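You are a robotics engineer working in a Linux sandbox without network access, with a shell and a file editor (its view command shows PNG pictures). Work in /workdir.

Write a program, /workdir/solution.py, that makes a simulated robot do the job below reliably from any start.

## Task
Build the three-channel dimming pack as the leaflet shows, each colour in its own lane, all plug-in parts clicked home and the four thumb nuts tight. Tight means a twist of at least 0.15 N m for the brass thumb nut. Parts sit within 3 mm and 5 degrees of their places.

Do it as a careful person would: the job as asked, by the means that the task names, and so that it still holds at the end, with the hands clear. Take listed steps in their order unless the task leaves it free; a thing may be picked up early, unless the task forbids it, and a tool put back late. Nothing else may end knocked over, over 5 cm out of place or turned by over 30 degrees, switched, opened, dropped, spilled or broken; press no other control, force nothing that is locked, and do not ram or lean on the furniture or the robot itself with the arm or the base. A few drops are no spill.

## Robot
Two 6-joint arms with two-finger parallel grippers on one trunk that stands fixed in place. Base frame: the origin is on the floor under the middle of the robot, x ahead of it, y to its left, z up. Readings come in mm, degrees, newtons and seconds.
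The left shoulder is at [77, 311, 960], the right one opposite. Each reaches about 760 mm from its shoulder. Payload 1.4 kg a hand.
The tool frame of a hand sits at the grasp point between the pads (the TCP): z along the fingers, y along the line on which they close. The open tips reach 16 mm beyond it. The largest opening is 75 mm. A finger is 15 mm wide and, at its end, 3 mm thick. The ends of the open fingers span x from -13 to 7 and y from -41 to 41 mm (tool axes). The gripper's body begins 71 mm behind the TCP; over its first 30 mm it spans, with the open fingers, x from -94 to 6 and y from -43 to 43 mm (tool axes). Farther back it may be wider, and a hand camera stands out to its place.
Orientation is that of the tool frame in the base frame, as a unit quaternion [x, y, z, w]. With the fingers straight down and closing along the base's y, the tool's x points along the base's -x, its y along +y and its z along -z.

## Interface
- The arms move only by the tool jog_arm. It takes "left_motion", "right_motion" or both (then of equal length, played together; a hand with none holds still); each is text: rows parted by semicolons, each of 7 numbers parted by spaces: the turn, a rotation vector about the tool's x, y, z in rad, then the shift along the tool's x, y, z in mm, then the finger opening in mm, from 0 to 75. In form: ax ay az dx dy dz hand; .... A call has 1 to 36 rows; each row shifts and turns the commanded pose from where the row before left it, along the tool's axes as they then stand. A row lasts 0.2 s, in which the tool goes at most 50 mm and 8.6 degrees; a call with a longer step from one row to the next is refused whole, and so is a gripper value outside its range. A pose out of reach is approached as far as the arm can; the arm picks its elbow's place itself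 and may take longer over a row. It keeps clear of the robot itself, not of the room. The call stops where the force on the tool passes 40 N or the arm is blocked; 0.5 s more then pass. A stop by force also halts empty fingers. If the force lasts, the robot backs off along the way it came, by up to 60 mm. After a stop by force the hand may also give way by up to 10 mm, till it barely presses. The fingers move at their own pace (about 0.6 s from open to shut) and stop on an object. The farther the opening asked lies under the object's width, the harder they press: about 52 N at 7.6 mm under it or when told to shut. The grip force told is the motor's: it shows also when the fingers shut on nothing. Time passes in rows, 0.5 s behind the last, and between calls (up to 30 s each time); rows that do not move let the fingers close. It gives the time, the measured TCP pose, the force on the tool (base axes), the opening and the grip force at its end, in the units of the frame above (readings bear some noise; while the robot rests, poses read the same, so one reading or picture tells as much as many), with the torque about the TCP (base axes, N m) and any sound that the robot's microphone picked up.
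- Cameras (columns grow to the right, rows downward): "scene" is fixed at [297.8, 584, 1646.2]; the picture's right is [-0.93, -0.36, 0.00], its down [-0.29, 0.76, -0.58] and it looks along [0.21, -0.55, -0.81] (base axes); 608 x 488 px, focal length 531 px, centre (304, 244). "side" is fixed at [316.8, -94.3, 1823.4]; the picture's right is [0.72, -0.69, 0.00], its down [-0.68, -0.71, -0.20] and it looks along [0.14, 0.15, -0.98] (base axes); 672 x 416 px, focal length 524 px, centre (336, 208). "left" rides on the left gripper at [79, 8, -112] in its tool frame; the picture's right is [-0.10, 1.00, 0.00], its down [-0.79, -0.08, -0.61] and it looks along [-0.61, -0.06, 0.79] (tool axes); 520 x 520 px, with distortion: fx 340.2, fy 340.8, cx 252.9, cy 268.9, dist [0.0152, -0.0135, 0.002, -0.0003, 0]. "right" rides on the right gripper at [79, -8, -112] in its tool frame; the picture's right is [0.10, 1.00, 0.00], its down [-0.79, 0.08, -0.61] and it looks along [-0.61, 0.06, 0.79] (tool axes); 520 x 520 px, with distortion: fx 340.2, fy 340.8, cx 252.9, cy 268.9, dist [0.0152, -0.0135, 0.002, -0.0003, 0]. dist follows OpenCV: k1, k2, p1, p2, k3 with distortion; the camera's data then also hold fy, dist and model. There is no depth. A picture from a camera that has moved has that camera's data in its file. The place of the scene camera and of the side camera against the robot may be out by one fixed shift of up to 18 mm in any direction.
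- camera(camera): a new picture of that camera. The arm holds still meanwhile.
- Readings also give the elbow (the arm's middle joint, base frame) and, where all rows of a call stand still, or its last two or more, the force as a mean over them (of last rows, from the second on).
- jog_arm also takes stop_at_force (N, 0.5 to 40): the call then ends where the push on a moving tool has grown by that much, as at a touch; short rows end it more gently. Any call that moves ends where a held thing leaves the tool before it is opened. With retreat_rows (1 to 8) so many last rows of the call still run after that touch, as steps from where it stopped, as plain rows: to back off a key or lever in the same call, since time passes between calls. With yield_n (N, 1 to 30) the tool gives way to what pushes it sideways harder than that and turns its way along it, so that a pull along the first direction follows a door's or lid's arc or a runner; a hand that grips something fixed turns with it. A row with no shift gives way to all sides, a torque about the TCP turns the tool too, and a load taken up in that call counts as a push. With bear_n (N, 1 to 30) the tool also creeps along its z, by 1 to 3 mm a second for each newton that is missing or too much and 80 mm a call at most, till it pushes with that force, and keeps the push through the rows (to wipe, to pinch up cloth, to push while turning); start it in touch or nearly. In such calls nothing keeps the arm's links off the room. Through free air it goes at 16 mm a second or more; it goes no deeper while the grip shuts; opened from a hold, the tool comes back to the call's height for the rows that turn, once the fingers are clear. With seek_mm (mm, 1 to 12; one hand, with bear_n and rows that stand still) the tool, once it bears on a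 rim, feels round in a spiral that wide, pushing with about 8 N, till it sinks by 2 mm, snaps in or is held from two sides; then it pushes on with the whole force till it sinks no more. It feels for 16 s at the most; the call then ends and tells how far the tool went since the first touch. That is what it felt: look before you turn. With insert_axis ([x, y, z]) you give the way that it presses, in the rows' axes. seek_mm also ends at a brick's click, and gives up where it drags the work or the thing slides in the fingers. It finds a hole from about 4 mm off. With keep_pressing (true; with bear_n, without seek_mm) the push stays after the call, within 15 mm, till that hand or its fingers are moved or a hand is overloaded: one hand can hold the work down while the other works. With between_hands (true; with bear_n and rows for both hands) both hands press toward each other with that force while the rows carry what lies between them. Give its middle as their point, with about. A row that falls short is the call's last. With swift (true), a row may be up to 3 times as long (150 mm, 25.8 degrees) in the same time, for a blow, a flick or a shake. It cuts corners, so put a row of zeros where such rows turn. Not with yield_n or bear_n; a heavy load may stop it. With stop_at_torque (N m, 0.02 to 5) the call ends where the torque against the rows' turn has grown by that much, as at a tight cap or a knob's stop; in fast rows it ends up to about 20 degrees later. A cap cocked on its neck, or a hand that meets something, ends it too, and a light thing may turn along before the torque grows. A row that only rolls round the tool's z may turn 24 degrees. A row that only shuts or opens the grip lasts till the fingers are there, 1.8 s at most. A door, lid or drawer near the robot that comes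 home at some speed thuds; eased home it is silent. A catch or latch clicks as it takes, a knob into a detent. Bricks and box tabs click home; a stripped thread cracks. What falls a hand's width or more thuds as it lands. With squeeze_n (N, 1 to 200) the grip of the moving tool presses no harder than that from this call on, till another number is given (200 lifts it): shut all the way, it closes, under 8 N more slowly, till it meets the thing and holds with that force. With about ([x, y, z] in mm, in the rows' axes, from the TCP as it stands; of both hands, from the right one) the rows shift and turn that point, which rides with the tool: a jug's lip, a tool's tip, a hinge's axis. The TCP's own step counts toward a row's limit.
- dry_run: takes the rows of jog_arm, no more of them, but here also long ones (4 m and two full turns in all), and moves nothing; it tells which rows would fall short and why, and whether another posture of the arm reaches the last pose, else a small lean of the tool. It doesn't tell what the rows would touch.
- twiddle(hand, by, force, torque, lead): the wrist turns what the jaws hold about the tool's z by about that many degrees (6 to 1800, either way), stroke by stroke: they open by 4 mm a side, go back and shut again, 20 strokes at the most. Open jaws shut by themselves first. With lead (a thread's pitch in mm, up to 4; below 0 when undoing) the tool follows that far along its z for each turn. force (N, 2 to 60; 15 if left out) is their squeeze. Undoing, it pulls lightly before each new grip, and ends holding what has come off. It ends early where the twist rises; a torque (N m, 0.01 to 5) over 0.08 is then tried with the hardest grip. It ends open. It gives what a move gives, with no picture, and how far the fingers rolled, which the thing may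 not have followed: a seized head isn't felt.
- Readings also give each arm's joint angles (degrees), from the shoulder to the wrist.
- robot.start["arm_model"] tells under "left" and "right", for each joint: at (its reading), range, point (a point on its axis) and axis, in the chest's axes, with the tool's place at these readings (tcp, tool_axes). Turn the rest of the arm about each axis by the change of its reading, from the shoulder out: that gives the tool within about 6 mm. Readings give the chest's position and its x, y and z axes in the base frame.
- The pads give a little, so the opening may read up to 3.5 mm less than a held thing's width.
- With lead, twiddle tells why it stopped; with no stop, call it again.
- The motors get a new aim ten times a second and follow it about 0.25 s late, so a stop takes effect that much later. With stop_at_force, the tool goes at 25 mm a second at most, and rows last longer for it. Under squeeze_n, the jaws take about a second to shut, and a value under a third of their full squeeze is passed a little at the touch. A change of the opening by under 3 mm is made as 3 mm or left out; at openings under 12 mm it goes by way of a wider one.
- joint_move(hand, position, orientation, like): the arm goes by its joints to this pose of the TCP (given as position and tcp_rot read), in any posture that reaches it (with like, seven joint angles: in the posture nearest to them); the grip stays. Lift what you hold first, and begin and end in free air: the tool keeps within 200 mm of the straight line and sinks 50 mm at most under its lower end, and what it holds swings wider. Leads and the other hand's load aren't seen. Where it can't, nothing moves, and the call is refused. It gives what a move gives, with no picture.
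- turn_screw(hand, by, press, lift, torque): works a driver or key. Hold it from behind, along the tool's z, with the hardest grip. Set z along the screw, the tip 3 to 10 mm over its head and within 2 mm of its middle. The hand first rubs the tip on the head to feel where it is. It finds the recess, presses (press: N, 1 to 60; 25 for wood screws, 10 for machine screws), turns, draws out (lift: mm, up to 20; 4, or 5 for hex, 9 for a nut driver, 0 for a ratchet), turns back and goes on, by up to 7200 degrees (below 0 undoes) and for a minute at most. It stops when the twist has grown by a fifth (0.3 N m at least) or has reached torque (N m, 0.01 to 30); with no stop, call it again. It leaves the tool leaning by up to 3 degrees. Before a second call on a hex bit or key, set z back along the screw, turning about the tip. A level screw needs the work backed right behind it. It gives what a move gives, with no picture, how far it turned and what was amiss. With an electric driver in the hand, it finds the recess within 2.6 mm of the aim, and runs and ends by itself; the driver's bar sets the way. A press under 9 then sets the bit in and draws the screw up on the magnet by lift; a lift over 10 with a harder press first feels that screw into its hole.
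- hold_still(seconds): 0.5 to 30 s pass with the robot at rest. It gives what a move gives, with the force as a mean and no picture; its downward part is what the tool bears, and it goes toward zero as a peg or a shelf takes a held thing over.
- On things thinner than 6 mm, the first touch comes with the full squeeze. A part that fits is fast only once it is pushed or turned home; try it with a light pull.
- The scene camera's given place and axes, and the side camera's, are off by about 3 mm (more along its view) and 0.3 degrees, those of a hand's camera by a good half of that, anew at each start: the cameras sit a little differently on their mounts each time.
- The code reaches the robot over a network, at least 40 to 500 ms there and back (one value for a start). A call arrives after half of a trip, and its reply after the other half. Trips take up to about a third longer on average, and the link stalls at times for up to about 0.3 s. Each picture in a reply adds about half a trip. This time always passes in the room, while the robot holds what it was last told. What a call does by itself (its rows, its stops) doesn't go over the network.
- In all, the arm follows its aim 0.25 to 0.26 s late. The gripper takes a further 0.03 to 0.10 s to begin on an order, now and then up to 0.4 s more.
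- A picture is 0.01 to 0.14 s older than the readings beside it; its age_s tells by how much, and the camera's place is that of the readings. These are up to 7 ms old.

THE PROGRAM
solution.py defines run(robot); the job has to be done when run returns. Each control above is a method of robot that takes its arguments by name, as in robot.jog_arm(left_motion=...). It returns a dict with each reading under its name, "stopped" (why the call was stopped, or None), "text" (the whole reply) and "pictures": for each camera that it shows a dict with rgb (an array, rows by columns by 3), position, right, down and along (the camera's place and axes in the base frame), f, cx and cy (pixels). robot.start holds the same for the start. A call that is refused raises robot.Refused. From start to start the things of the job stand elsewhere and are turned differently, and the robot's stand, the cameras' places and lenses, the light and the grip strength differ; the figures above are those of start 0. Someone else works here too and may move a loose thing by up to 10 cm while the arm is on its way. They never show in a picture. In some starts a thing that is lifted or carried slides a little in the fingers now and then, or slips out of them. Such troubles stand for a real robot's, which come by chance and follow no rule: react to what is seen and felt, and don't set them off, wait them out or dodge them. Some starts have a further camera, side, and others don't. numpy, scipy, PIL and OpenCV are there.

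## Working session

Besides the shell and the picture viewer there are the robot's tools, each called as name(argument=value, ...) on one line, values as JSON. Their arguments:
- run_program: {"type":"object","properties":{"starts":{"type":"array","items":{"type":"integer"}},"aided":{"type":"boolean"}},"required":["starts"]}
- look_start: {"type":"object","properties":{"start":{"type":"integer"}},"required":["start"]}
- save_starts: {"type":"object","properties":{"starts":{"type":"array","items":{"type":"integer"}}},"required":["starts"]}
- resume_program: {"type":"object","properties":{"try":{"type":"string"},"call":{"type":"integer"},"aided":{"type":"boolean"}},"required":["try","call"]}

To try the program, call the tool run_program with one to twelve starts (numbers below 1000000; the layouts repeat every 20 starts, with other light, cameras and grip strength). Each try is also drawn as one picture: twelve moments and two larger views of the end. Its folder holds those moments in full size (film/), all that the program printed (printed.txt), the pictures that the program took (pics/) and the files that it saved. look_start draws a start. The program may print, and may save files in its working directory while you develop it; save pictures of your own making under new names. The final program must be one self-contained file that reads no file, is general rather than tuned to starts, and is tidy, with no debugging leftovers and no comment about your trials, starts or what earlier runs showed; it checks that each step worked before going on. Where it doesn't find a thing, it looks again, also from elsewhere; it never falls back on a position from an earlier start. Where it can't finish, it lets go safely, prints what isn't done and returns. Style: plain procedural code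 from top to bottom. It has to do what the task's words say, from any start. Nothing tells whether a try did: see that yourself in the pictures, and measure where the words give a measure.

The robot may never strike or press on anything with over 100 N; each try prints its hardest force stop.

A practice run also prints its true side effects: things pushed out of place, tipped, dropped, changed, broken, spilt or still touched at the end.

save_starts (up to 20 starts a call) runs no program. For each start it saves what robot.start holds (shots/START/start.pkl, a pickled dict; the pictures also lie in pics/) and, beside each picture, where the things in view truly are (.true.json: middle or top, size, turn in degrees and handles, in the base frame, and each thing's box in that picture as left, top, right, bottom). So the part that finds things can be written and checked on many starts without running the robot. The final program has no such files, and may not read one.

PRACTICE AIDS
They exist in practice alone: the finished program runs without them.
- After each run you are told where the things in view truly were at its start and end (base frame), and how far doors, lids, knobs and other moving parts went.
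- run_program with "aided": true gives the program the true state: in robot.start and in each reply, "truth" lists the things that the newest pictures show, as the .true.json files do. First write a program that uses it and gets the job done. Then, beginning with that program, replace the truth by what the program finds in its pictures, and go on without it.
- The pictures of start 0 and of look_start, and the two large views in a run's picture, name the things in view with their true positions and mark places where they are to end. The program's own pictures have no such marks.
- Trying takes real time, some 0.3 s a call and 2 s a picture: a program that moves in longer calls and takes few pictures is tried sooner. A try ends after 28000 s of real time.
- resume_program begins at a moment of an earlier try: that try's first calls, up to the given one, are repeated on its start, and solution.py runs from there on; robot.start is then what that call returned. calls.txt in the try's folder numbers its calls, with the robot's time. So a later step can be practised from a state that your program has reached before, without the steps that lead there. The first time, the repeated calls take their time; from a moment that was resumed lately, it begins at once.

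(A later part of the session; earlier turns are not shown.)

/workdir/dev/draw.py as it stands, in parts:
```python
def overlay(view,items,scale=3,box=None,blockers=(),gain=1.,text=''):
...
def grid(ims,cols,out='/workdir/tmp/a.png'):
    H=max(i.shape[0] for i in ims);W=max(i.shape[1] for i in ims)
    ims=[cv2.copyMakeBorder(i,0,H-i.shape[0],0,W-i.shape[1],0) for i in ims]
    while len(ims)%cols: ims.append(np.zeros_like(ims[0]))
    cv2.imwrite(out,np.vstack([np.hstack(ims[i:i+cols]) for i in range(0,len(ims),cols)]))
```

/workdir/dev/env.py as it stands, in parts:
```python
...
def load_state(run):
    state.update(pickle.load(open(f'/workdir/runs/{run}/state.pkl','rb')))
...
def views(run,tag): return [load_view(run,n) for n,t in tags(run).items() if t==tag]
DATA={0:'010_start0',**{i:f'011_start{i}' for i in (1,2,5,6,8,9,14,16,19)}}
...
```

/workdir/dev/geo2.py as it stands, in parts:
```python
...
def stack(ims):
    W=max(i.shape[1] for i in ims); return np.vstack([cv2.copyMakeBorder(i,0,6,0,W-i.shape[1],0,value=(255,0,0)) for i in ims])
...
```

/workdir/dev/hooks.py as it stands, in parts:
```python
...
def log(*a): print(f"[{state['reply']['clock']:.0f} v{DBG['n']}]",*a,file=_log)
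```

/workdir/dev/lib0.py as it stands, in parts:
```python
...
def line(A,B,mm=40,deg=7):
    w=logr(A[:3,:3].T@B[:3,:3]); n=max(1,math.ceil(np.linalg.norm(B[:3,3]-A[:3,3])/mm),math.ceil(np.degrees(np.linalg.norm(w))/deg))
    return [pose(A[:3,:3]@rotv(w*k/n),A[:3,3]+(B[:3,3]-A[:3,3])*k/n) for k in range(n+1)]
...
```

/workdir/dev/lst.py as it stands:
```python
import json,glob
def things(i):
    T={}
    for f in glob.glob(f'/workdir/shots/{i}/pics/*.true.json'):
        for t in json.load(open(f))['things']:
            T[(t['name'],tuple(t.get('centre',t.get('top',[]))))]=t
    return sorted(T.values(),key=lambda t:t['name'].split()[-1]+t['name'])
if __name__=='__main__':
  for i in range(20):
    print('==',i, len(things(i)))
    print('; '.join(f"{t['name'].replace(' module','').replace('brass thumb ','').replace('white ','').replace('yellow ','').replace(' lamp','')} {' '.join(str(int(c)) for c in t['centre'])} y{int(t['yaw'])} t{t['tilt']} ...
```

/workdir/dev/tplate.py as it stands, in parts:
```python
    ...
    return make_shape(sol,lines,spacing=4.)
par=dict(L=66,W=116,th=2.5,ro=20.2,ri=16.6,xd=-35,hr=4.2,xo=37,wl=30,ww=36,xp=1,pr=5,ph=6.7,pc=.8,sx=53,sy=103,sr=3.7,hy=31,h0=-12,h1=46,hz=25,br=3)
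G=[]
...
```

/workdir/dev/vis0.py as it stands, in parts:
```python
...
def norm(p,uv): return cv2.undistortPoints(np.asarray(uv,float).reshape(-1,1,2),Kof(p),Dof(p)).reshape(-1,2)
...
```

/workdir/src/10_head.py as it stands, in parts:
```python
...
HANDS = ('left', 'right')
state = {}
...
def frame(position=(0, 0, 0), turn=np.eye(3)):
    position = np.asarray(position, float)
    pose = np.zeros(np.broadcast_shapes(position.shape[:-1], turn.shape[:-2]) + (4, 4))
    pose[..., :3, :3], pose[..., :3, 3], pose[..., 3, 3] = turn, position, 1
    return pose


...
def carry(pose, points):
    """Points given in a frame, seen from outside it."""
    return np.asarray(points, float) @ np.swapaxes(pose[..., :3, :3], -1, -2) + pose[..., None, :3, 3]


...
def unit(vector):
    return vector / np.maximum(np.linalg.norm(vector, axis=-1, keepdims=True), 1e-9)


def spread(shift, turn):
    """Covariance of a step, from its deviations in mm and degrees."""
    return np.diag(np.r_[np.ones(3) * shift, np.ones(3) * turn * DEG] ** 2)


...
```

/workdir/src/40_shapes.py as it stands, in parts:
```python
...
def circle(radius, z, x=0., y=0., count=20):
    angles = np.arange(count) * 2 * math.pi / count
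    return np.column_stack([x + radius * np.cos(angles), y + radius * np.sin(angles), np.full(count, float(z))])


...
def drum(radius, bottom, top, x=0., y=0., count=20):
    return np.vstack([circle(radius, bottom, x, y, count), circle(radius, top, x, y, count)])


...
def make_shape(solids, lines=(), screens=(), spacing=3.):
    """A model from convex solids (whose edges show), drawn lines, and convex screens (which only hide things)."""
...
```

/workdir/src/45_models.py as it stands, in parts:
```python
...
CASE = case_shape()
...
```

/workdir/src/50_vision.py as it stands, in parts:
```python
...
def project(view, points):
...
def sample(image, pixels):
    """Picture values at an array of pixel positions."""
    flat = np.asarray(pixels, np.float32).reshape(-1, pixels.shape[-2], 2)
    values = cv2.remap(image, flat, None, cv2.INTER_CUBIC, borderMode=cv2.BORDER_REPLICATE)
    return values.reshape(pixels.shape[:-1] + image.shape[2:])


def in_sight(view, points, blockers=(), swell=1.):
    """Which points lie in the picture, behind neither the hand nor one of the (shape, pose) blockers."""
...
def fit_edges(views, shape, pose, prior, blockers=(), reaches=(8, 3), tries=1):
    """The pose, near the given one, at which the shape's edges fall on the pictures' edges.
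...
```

View /workdir/tmp/a.png

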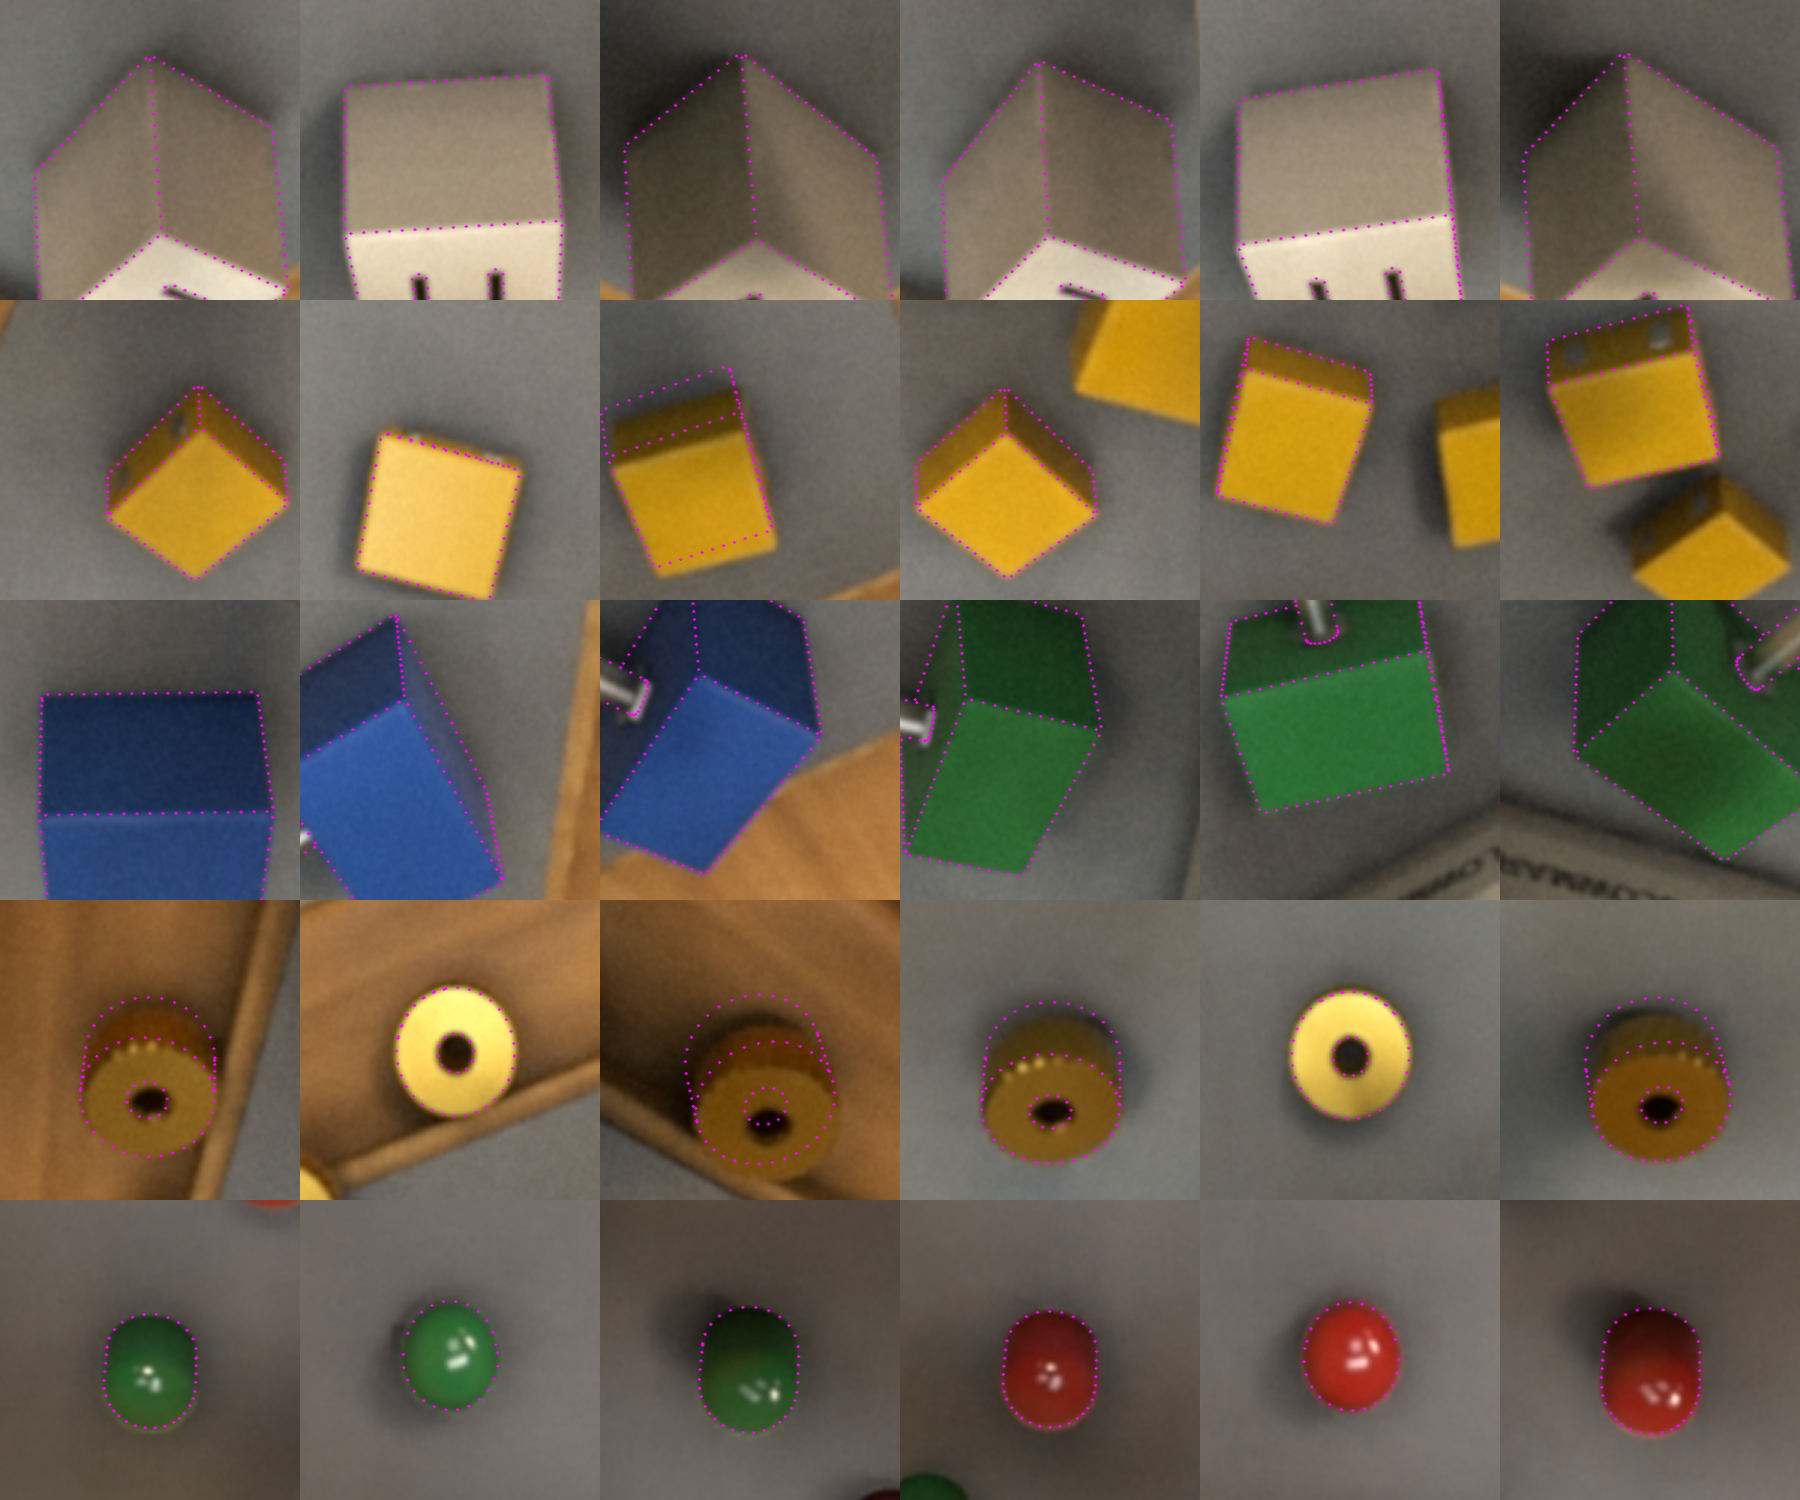

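```bash
cd /workdir/dev; sed -i 's/h0=-12,h1=46,hz=25/h0=-16,h1=32,hz=24.5/; s/th=2.5/th=3/' tplate.py; rm -f ../tmp/a.png; python3 tplate.py
```

```text
42
match 0.742 L=66.11 W=115.98 th=3.02 ro=20.22 ri=16.65 xd=-35.03 hr=4.34 xo=37.06 wl=30.00 ww=35.96 xp=0.96 pr=5.01 ph=6.81 sx=53.07 sy=103.03 sr=3.68 hy=31.02 h0=-16.10 h1=30.15 hz=23.52 br=3.14
   last step [ 0.01  0.01  0.    0.    0.   -0.01 -0.    0.    0.01  0.02 -0.01 -0.    0.01  0.01  0.    0.    0.02  0.01 -0.4  -0.11  0.03]
```

View /workdir/tmp/a.png

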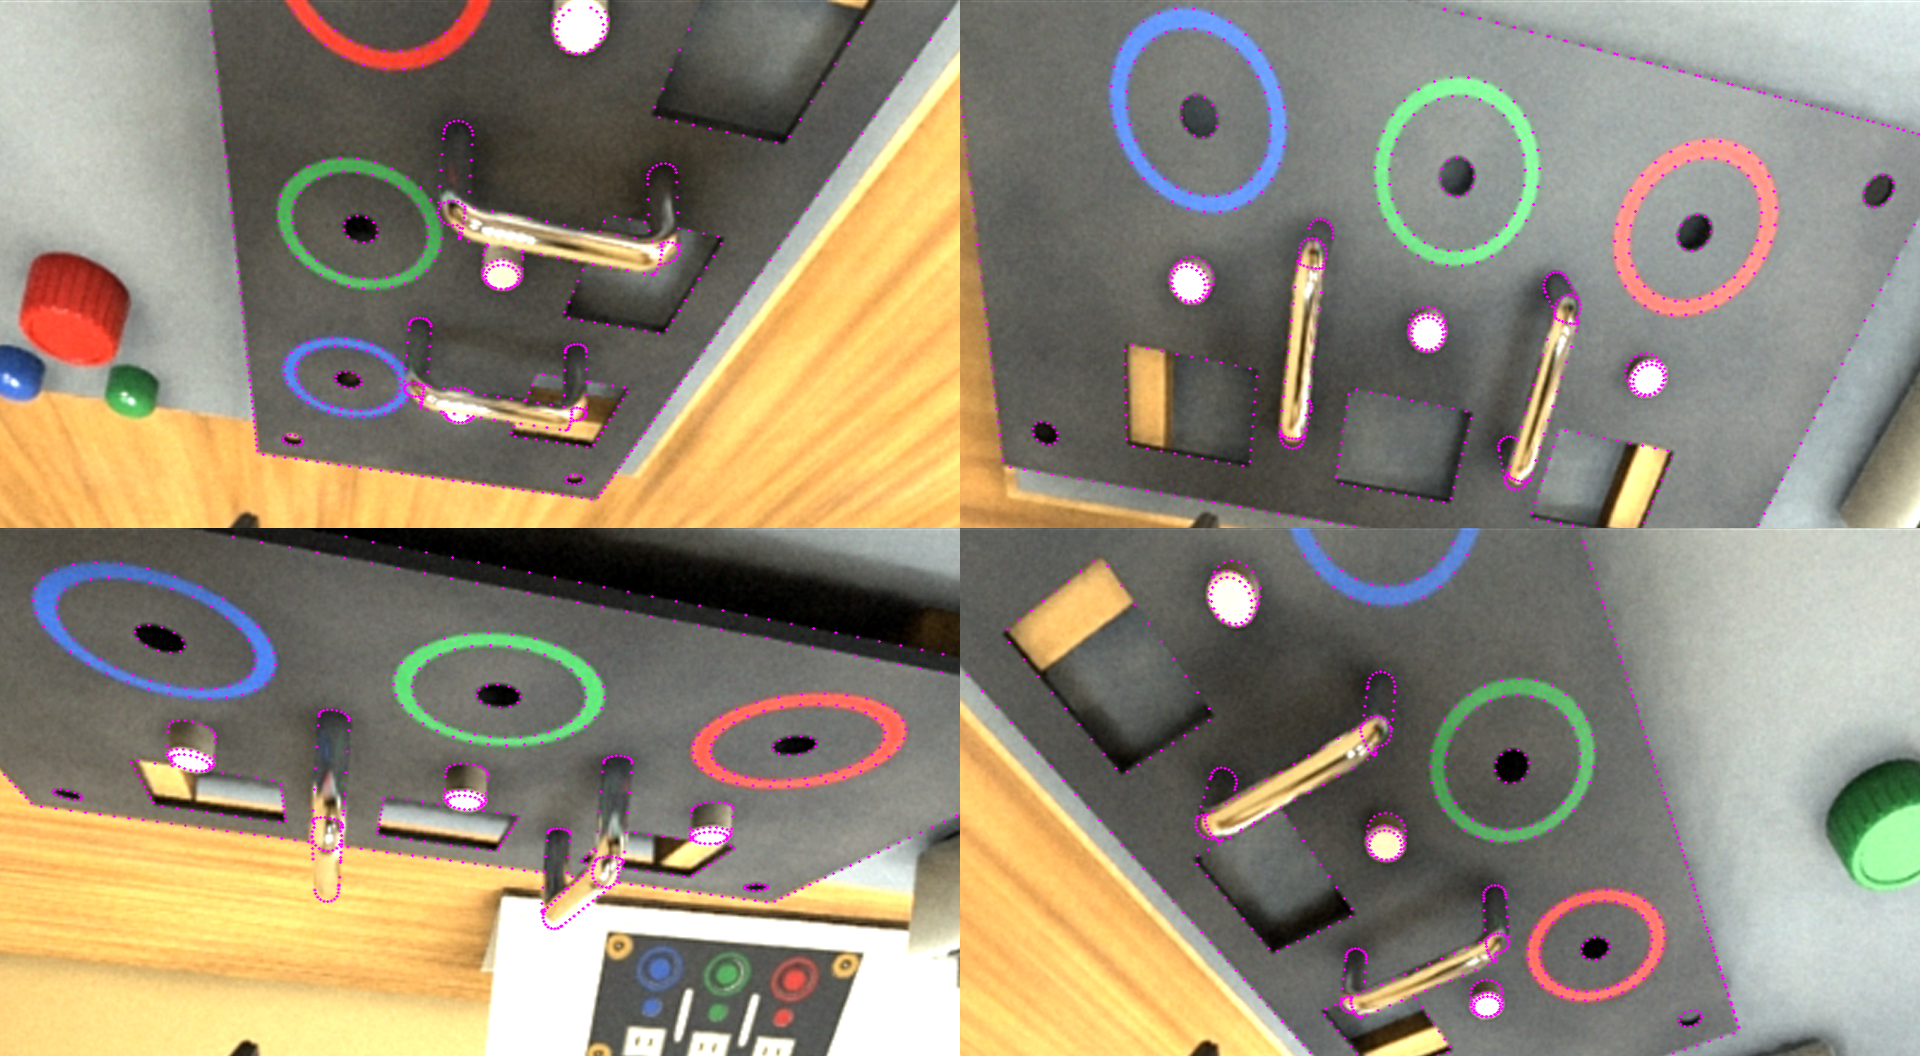

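```bash
cd /workdir/dev; cat > t11.py <<'E'
from env import *
def stud(x,y): return [drum(5.2,0,26.3,x,y,6),drum(3,26.3,39,x,y)]
ims=[]
for i in (6,14):
    load_state(DATA[i])
    for v in views(DATA[i],'near'):
        r=fit_edges([v],CASE,state['case'],spread(3,.5),(),(10,5,3),20)
        for x,y in [(a,b) for a in (53,-53) for b in (103,-103)]:
            T=r['pose']@frame([x,y,28]); 
            d=np.linalg.norm(T[:3,3]-v['camera'][:3,3]); way=(T[:3,3]-v['camera'][:3,3])/d
            if d<215 and in_sight(v,T[None,:3,3])[0] and way[2]>-.8:
                S=make_shape([drum(3,-1.7,12),drum(5.5,-28,-1.7,count=6)],spacing=2.)
                ims.append(overlay(v,[(S,T)],5,32,gain=1.3,text=f'{d:.0f}'))
grid(ims[:10],5)
E
rm -f ../tmp/a.png; python3 t11.py
```

```text
(no output)
```

View /workdir/tmp/a.png

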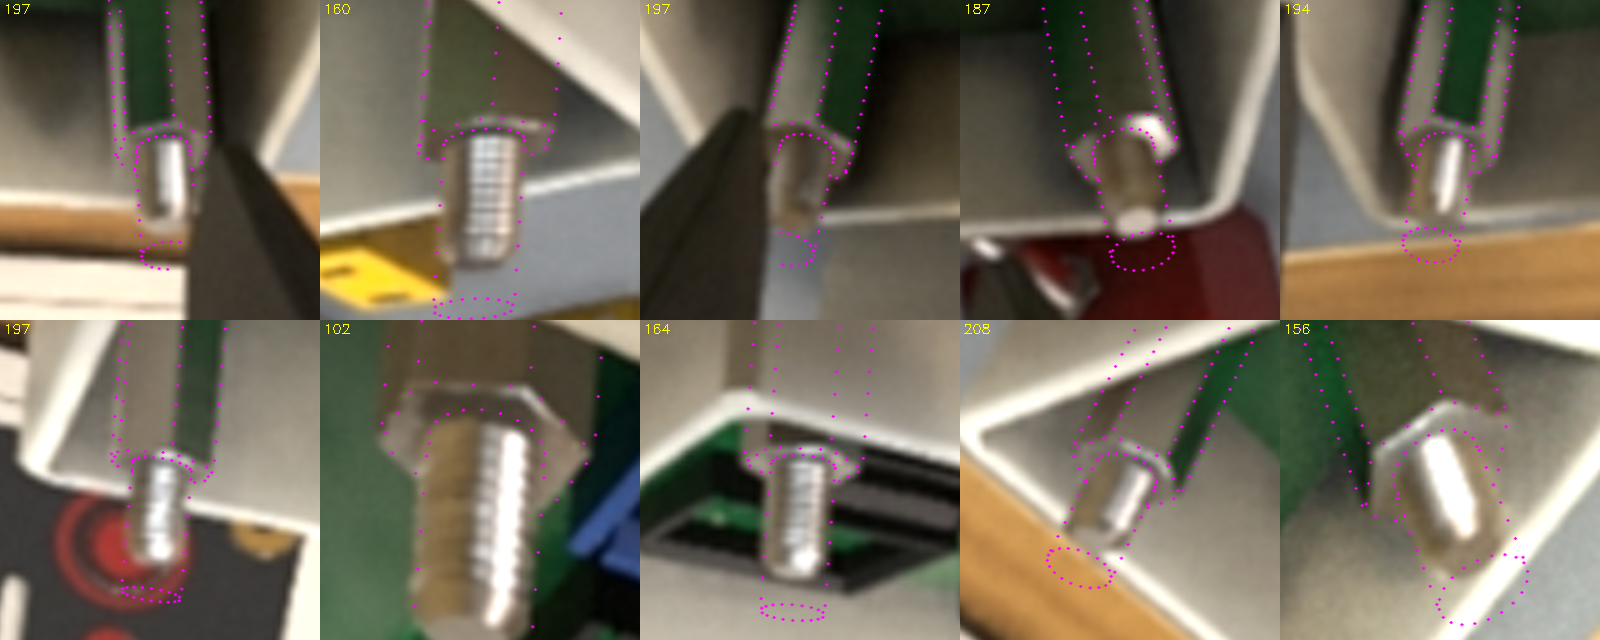

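```bash
cd /workdir/dev; cat > t12.py <<'E'
from env import *
ims=[]
for i in DATA:
    load_state(DATA[i]); V=views(DATA[i],'survey')
    for k in (2,22,26):
        v=V[min(k,len(V)-1)]; ims.append(v['rgb'][:260,:,::-1])
ims=[cv2.resize(i,None,fx=.72,fy=.72,interpolation=cv2.INTER_AREA) for i in ims]
grid(ims,5)
E
rm -f ../tmp/a.png; python3 t12.py
```

```text
(no output)
```

View /workdir/tmp/a.png

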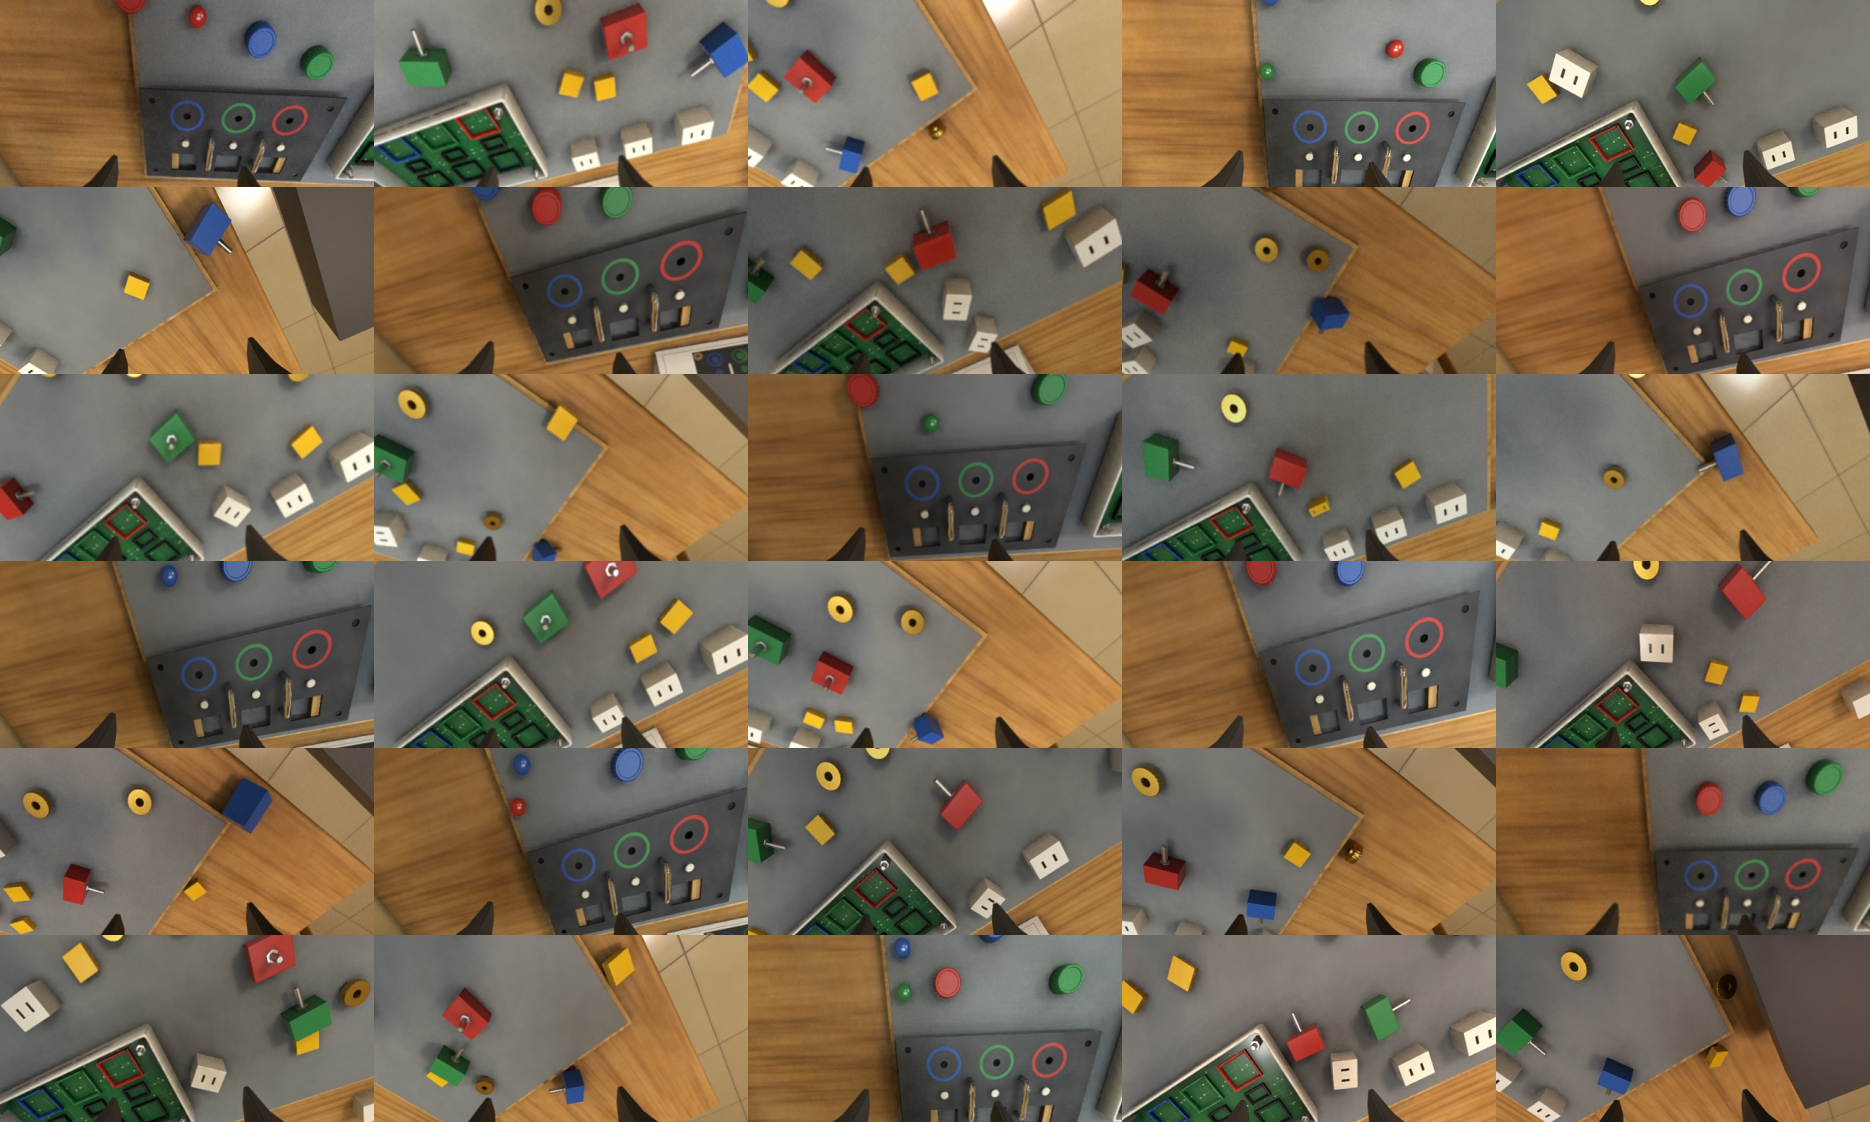

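```bash
cd /workdir/dev; cat > t13.py <<'E'
from env import *
# colour scatter: log(R/G), log(B/G) after white balance by the mat, per class
S={k:[] for k in ('mat','wood','fuse','nut','outlet','red','green','blue')}
def chroma(px): px=px+3; return np.stack([np.log(px[...,0]/px[...,1]),np.log(px[...,2]/px[...,1]),px.mean(-1)],-1)
rng=np.random.default_rng(0)
for i in DATA:
    load_state(DATA[i]); T=things(i); c=np.array(T[15]['centre'])-[26,-253,0]; P=np.array([t['centre'] for t in T])
    V=views(DATA[i],'survey')[15:]
    def grab(v,pts):
        ok=in_sight(v,pts,swell=4); return sample(v['image'],project(v,pts[ok])) if ok.any() else np.zeros((0,3))
    m=np.c_[rng.uniform(-190,105,400)+c[0],rng.uniform(160,370,400)+c[1],np.full(400,751)]; m=m[np.linalg.norm(m[:,None,:2]-P[:,:2],axis=-1).min(1)>45]
    w=np.c_[rng.uniform(-240,40,400)+c[0],rng.uniform(400,500,400)+c[1],np.full(400,740)]; w=w[np.linalg.norm(w[:,None,:2]-P[:,:2],axis=-1).min(1)>40]
    M=np.vstack([grab(v,m) for v in V]); g=np.median(M,0); W=np.vstack([grab(v,w) for v in V]); print(i,g,np.median(W,0),np.median(W,0)/g)
    wb=120/g
    S['mat'].append(chroma(M*wb)); S['wood'].append(chroma(W*wb))
    for k,t in enumerate(T):
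        key=[s for s in S if s in t['name']]
        if not key or 'lens' in t['name']: continue
        r={'fuse':4,'nut':6,'outlet':9}.get(key[0],6)
        for v in views(DATA[i],f'part {k}'):
            S[key[0]].append(chroma(grab(v,t['centre']+unit(rng.normal(size=(40,3)))*r)*wb))
im=np.zeros((900,1800,3),np.uint8); C=dict(mat=(150,150,150),wood=(255,0,255),fuse=(0,255,255),nut=(0,130,255),outlet=(255,255,255),red=(0,0,255),green=(0,255,0),blue=(255,100,0))
for k in S:
    X=np.vstack(S[k]); X=X[rng.permutation(len(X))[:2500]]
    for a,b,l in X:
        cv2.circle(im,(int(400+a*300),int(250-b*200)),1,C[k],-1)
        if k in('mat','wood','fuse','nut','outlet'): cv2.circle(im,(int(1000+l*3),int(150-(b-a*float(sys.argv[1]))*250)),1,C[k],-1)
for a in np.arange(-1,1.6,.5): cv2.line(im,(int(400+a*300),0),(int(400+a*300),900),(60,60,60)); 
for b in np.arange(-3,1.1,.5): cv2.line(im,(0,int(250-b*200)),(950,int(250-b*200)),(60,60,60)); cv2.line(im,(1000,int(150-b*250)),(1800,int(150-b*250)),(60,60,60))
cv2.imwrite('../tmp/a.png',im)
E
rm -f ../tmp/a.png; python3 t13.py 0
```

```text
0 [140.45 138.63 132.84] [192.15 136.51  73.84] [1.37 0.98 0.56]
1 [128.98 126.84 118.59] [178.39 126.81  67.06] [1.38 1.   0.57]
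2 [108.18 105.44  97.47] [147.93 103.05  52.43] [1.37 0.98 0.54]
5 [135.78 135.54 130.19] [184.19 132.4   72.39] [1.36 0.98 0.56]
6 [129.18 128.25 121.78] [181.26 132.07  71.49] [1.4  1.03 0.59]
8 [124.6  122.67 117.46] [177.28 125.93  67.99] [1.42 1.03 0.58]
9 [122.76 116.31 109.57] [169.03 115.15  61.08] [1.38 0.99 0.56]
14 [120.42 118.61 112.39] [167.56 118.6   63.61] [1.39 1.   0.57]
16 [121.78 118.13 110.06] [168.21 117.89  63.91] [1.38 1.   0.58]
19 [124.7  117.59 110.15] [173.48 118.11  62.98] [1.39 1.   0.57]
```

View /workdir/tmp/a.png

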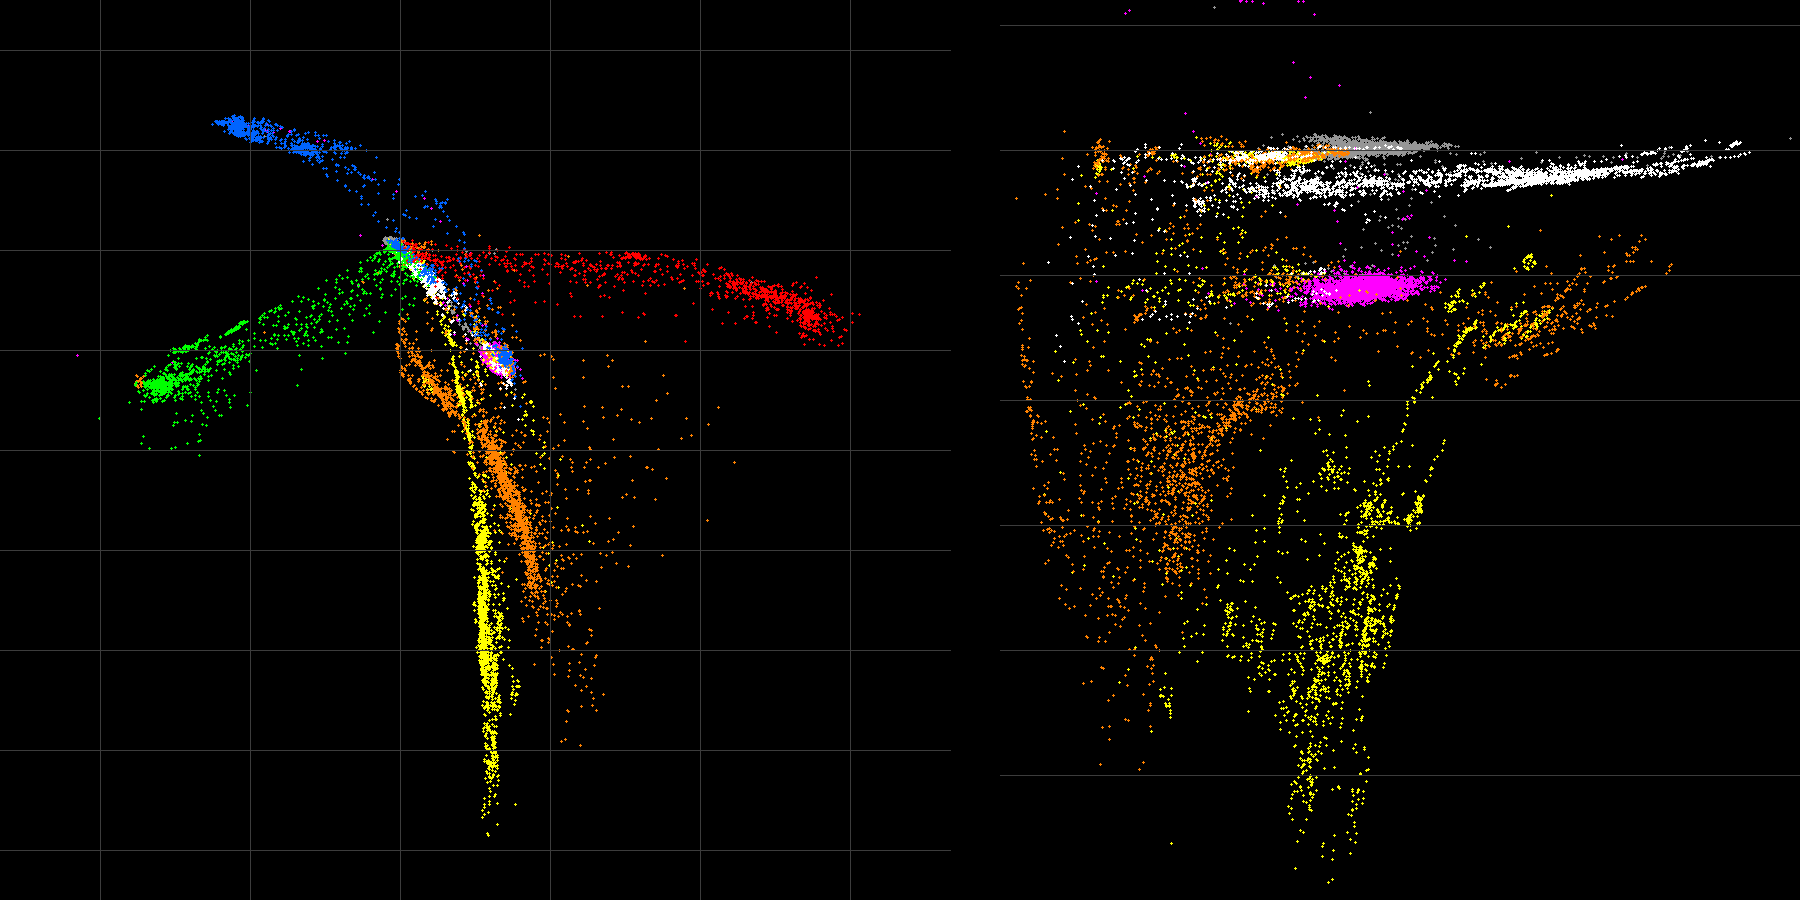

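```bash
cd /workdir/dev; cat >> env.py <<'E'
def set_grey(run):
    for h in HANDS:
        V=[v for v in views(run,'cal') if v['hand']==h]; P=carry(state['case'],np.c_[np.full(20,-95.),np.linspace(-110,110,20),np.full(20,-5.)])
        state[h]['grey']=np.median(np.vstack([sample(v['image'],project(v,P[in_sight(v,P)])) for v in V if in_sight(v,P).any()]),0)
E
cat > t14.py <<'E'
from env import *
def masks(view):
    red,green,blue=np.moveaxis(view['image']/state[view['hand']]['grey']+.025,-1,0)
    warm,cool=np.log(red/green),np.log(blue/green)
    return dict(red=warm>.25-.8*np.minimum(cool,0),green=(warm<-.2)&(cool<.08),blue=cool>.2,
      yellow=(cool<np.maximum(-.3-1.25*warm,-.85))&(warm>-.15)&(warm<.25-.8*cool),
      white=(cool>-.33)&(np.abs(warm-.1)<.12)&((cool-warm<-.17)&(cool<-.5*warm-.03)|(green>1.35)))
C=dict(red=(0,0,255),green=(0,255,0),blue=(255,0,0),yellow=(0,255,255),white=(255,255,255))
ims=[]
for i,k in eval(sys.argv[1]):
    load_state(DATA[i]); set_grey(DATA[i]); T=things(i)
    for v in views(DATA[i],f'part {k}')[:3]:
        c=project(v,np.array(T[k]['centre'])).astype(int); m=np.zeros_like(v['rgb'])+40
        for n,x in masks(v).items(): m[x]=C[n]
        f=lambda im:cv2.warpAffine(im,np.array([[2,0,150-2*c[0]],[0,2,140-2*c[1]]],float),(300,280))
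        ims+=[f(np.ascontiguousarray(v['rgb'][:,:,::-1])),f(m)]
grid(ims,6)
E
python3 - <<'E'
from lst import things
for i in (0,1,2,5,6,8,9,14,16,19):
    print(i,[(k,t['name'].split()[-1][:3] if 'module' not in t['name'] else t['name'].split()[1][:3],t['tilt'],int(t['foot_top_z'][0])) for k,t in enumerate(things(i)) if t['tilt'] not in (0,90) or t['foot_top_z'][0]<750 or ('out' in t['name'] and t['tilt']) or ('nut' in t['name'] and t['tilt'])])
E
rm -f ../tmp/a.png; python3 t14.py "[(0,11),(9,8),(19,11),(19,1),(16,9)]"
```

```text
0 [(11, 'nut', 90, 735), (14, 'nut', 0, 740)]
1 [(5, 'dim', 90, 740), (11, 'nut', 90, 735), (12, 'nut', 0, 740), (13, 'nut', 180, 740)]
2 [(5, 'dim', 96, 738), (14, 'nut', 35, 735)]
5 [(5, 'dim', 123, 728)]
6 [(0, 'fus', 180, 740), (5, 'dim', 90, 740), (14, 'nut', 0, 740)]
8 [(0, 'fus', 180, 740), (5, 'dim', 88, 740), (13, 'nut', 0, 740)]
9 [(0, 'fus', 90, 740), (5, 'dim', 129, 725), (8, 'out', 90, 740), (11, 'nut', 34, 735), (12, 'nut', 49, 734)]
14 [(11, 'nut', 90, 737)]
16 [(0, 'fus', 90, 740), (5, 'dim', 81, 740), (8, 'out', 90, 740)]
19 [(0, 'fus', 54, 739), (11, 'nut', 29, 736)]
```

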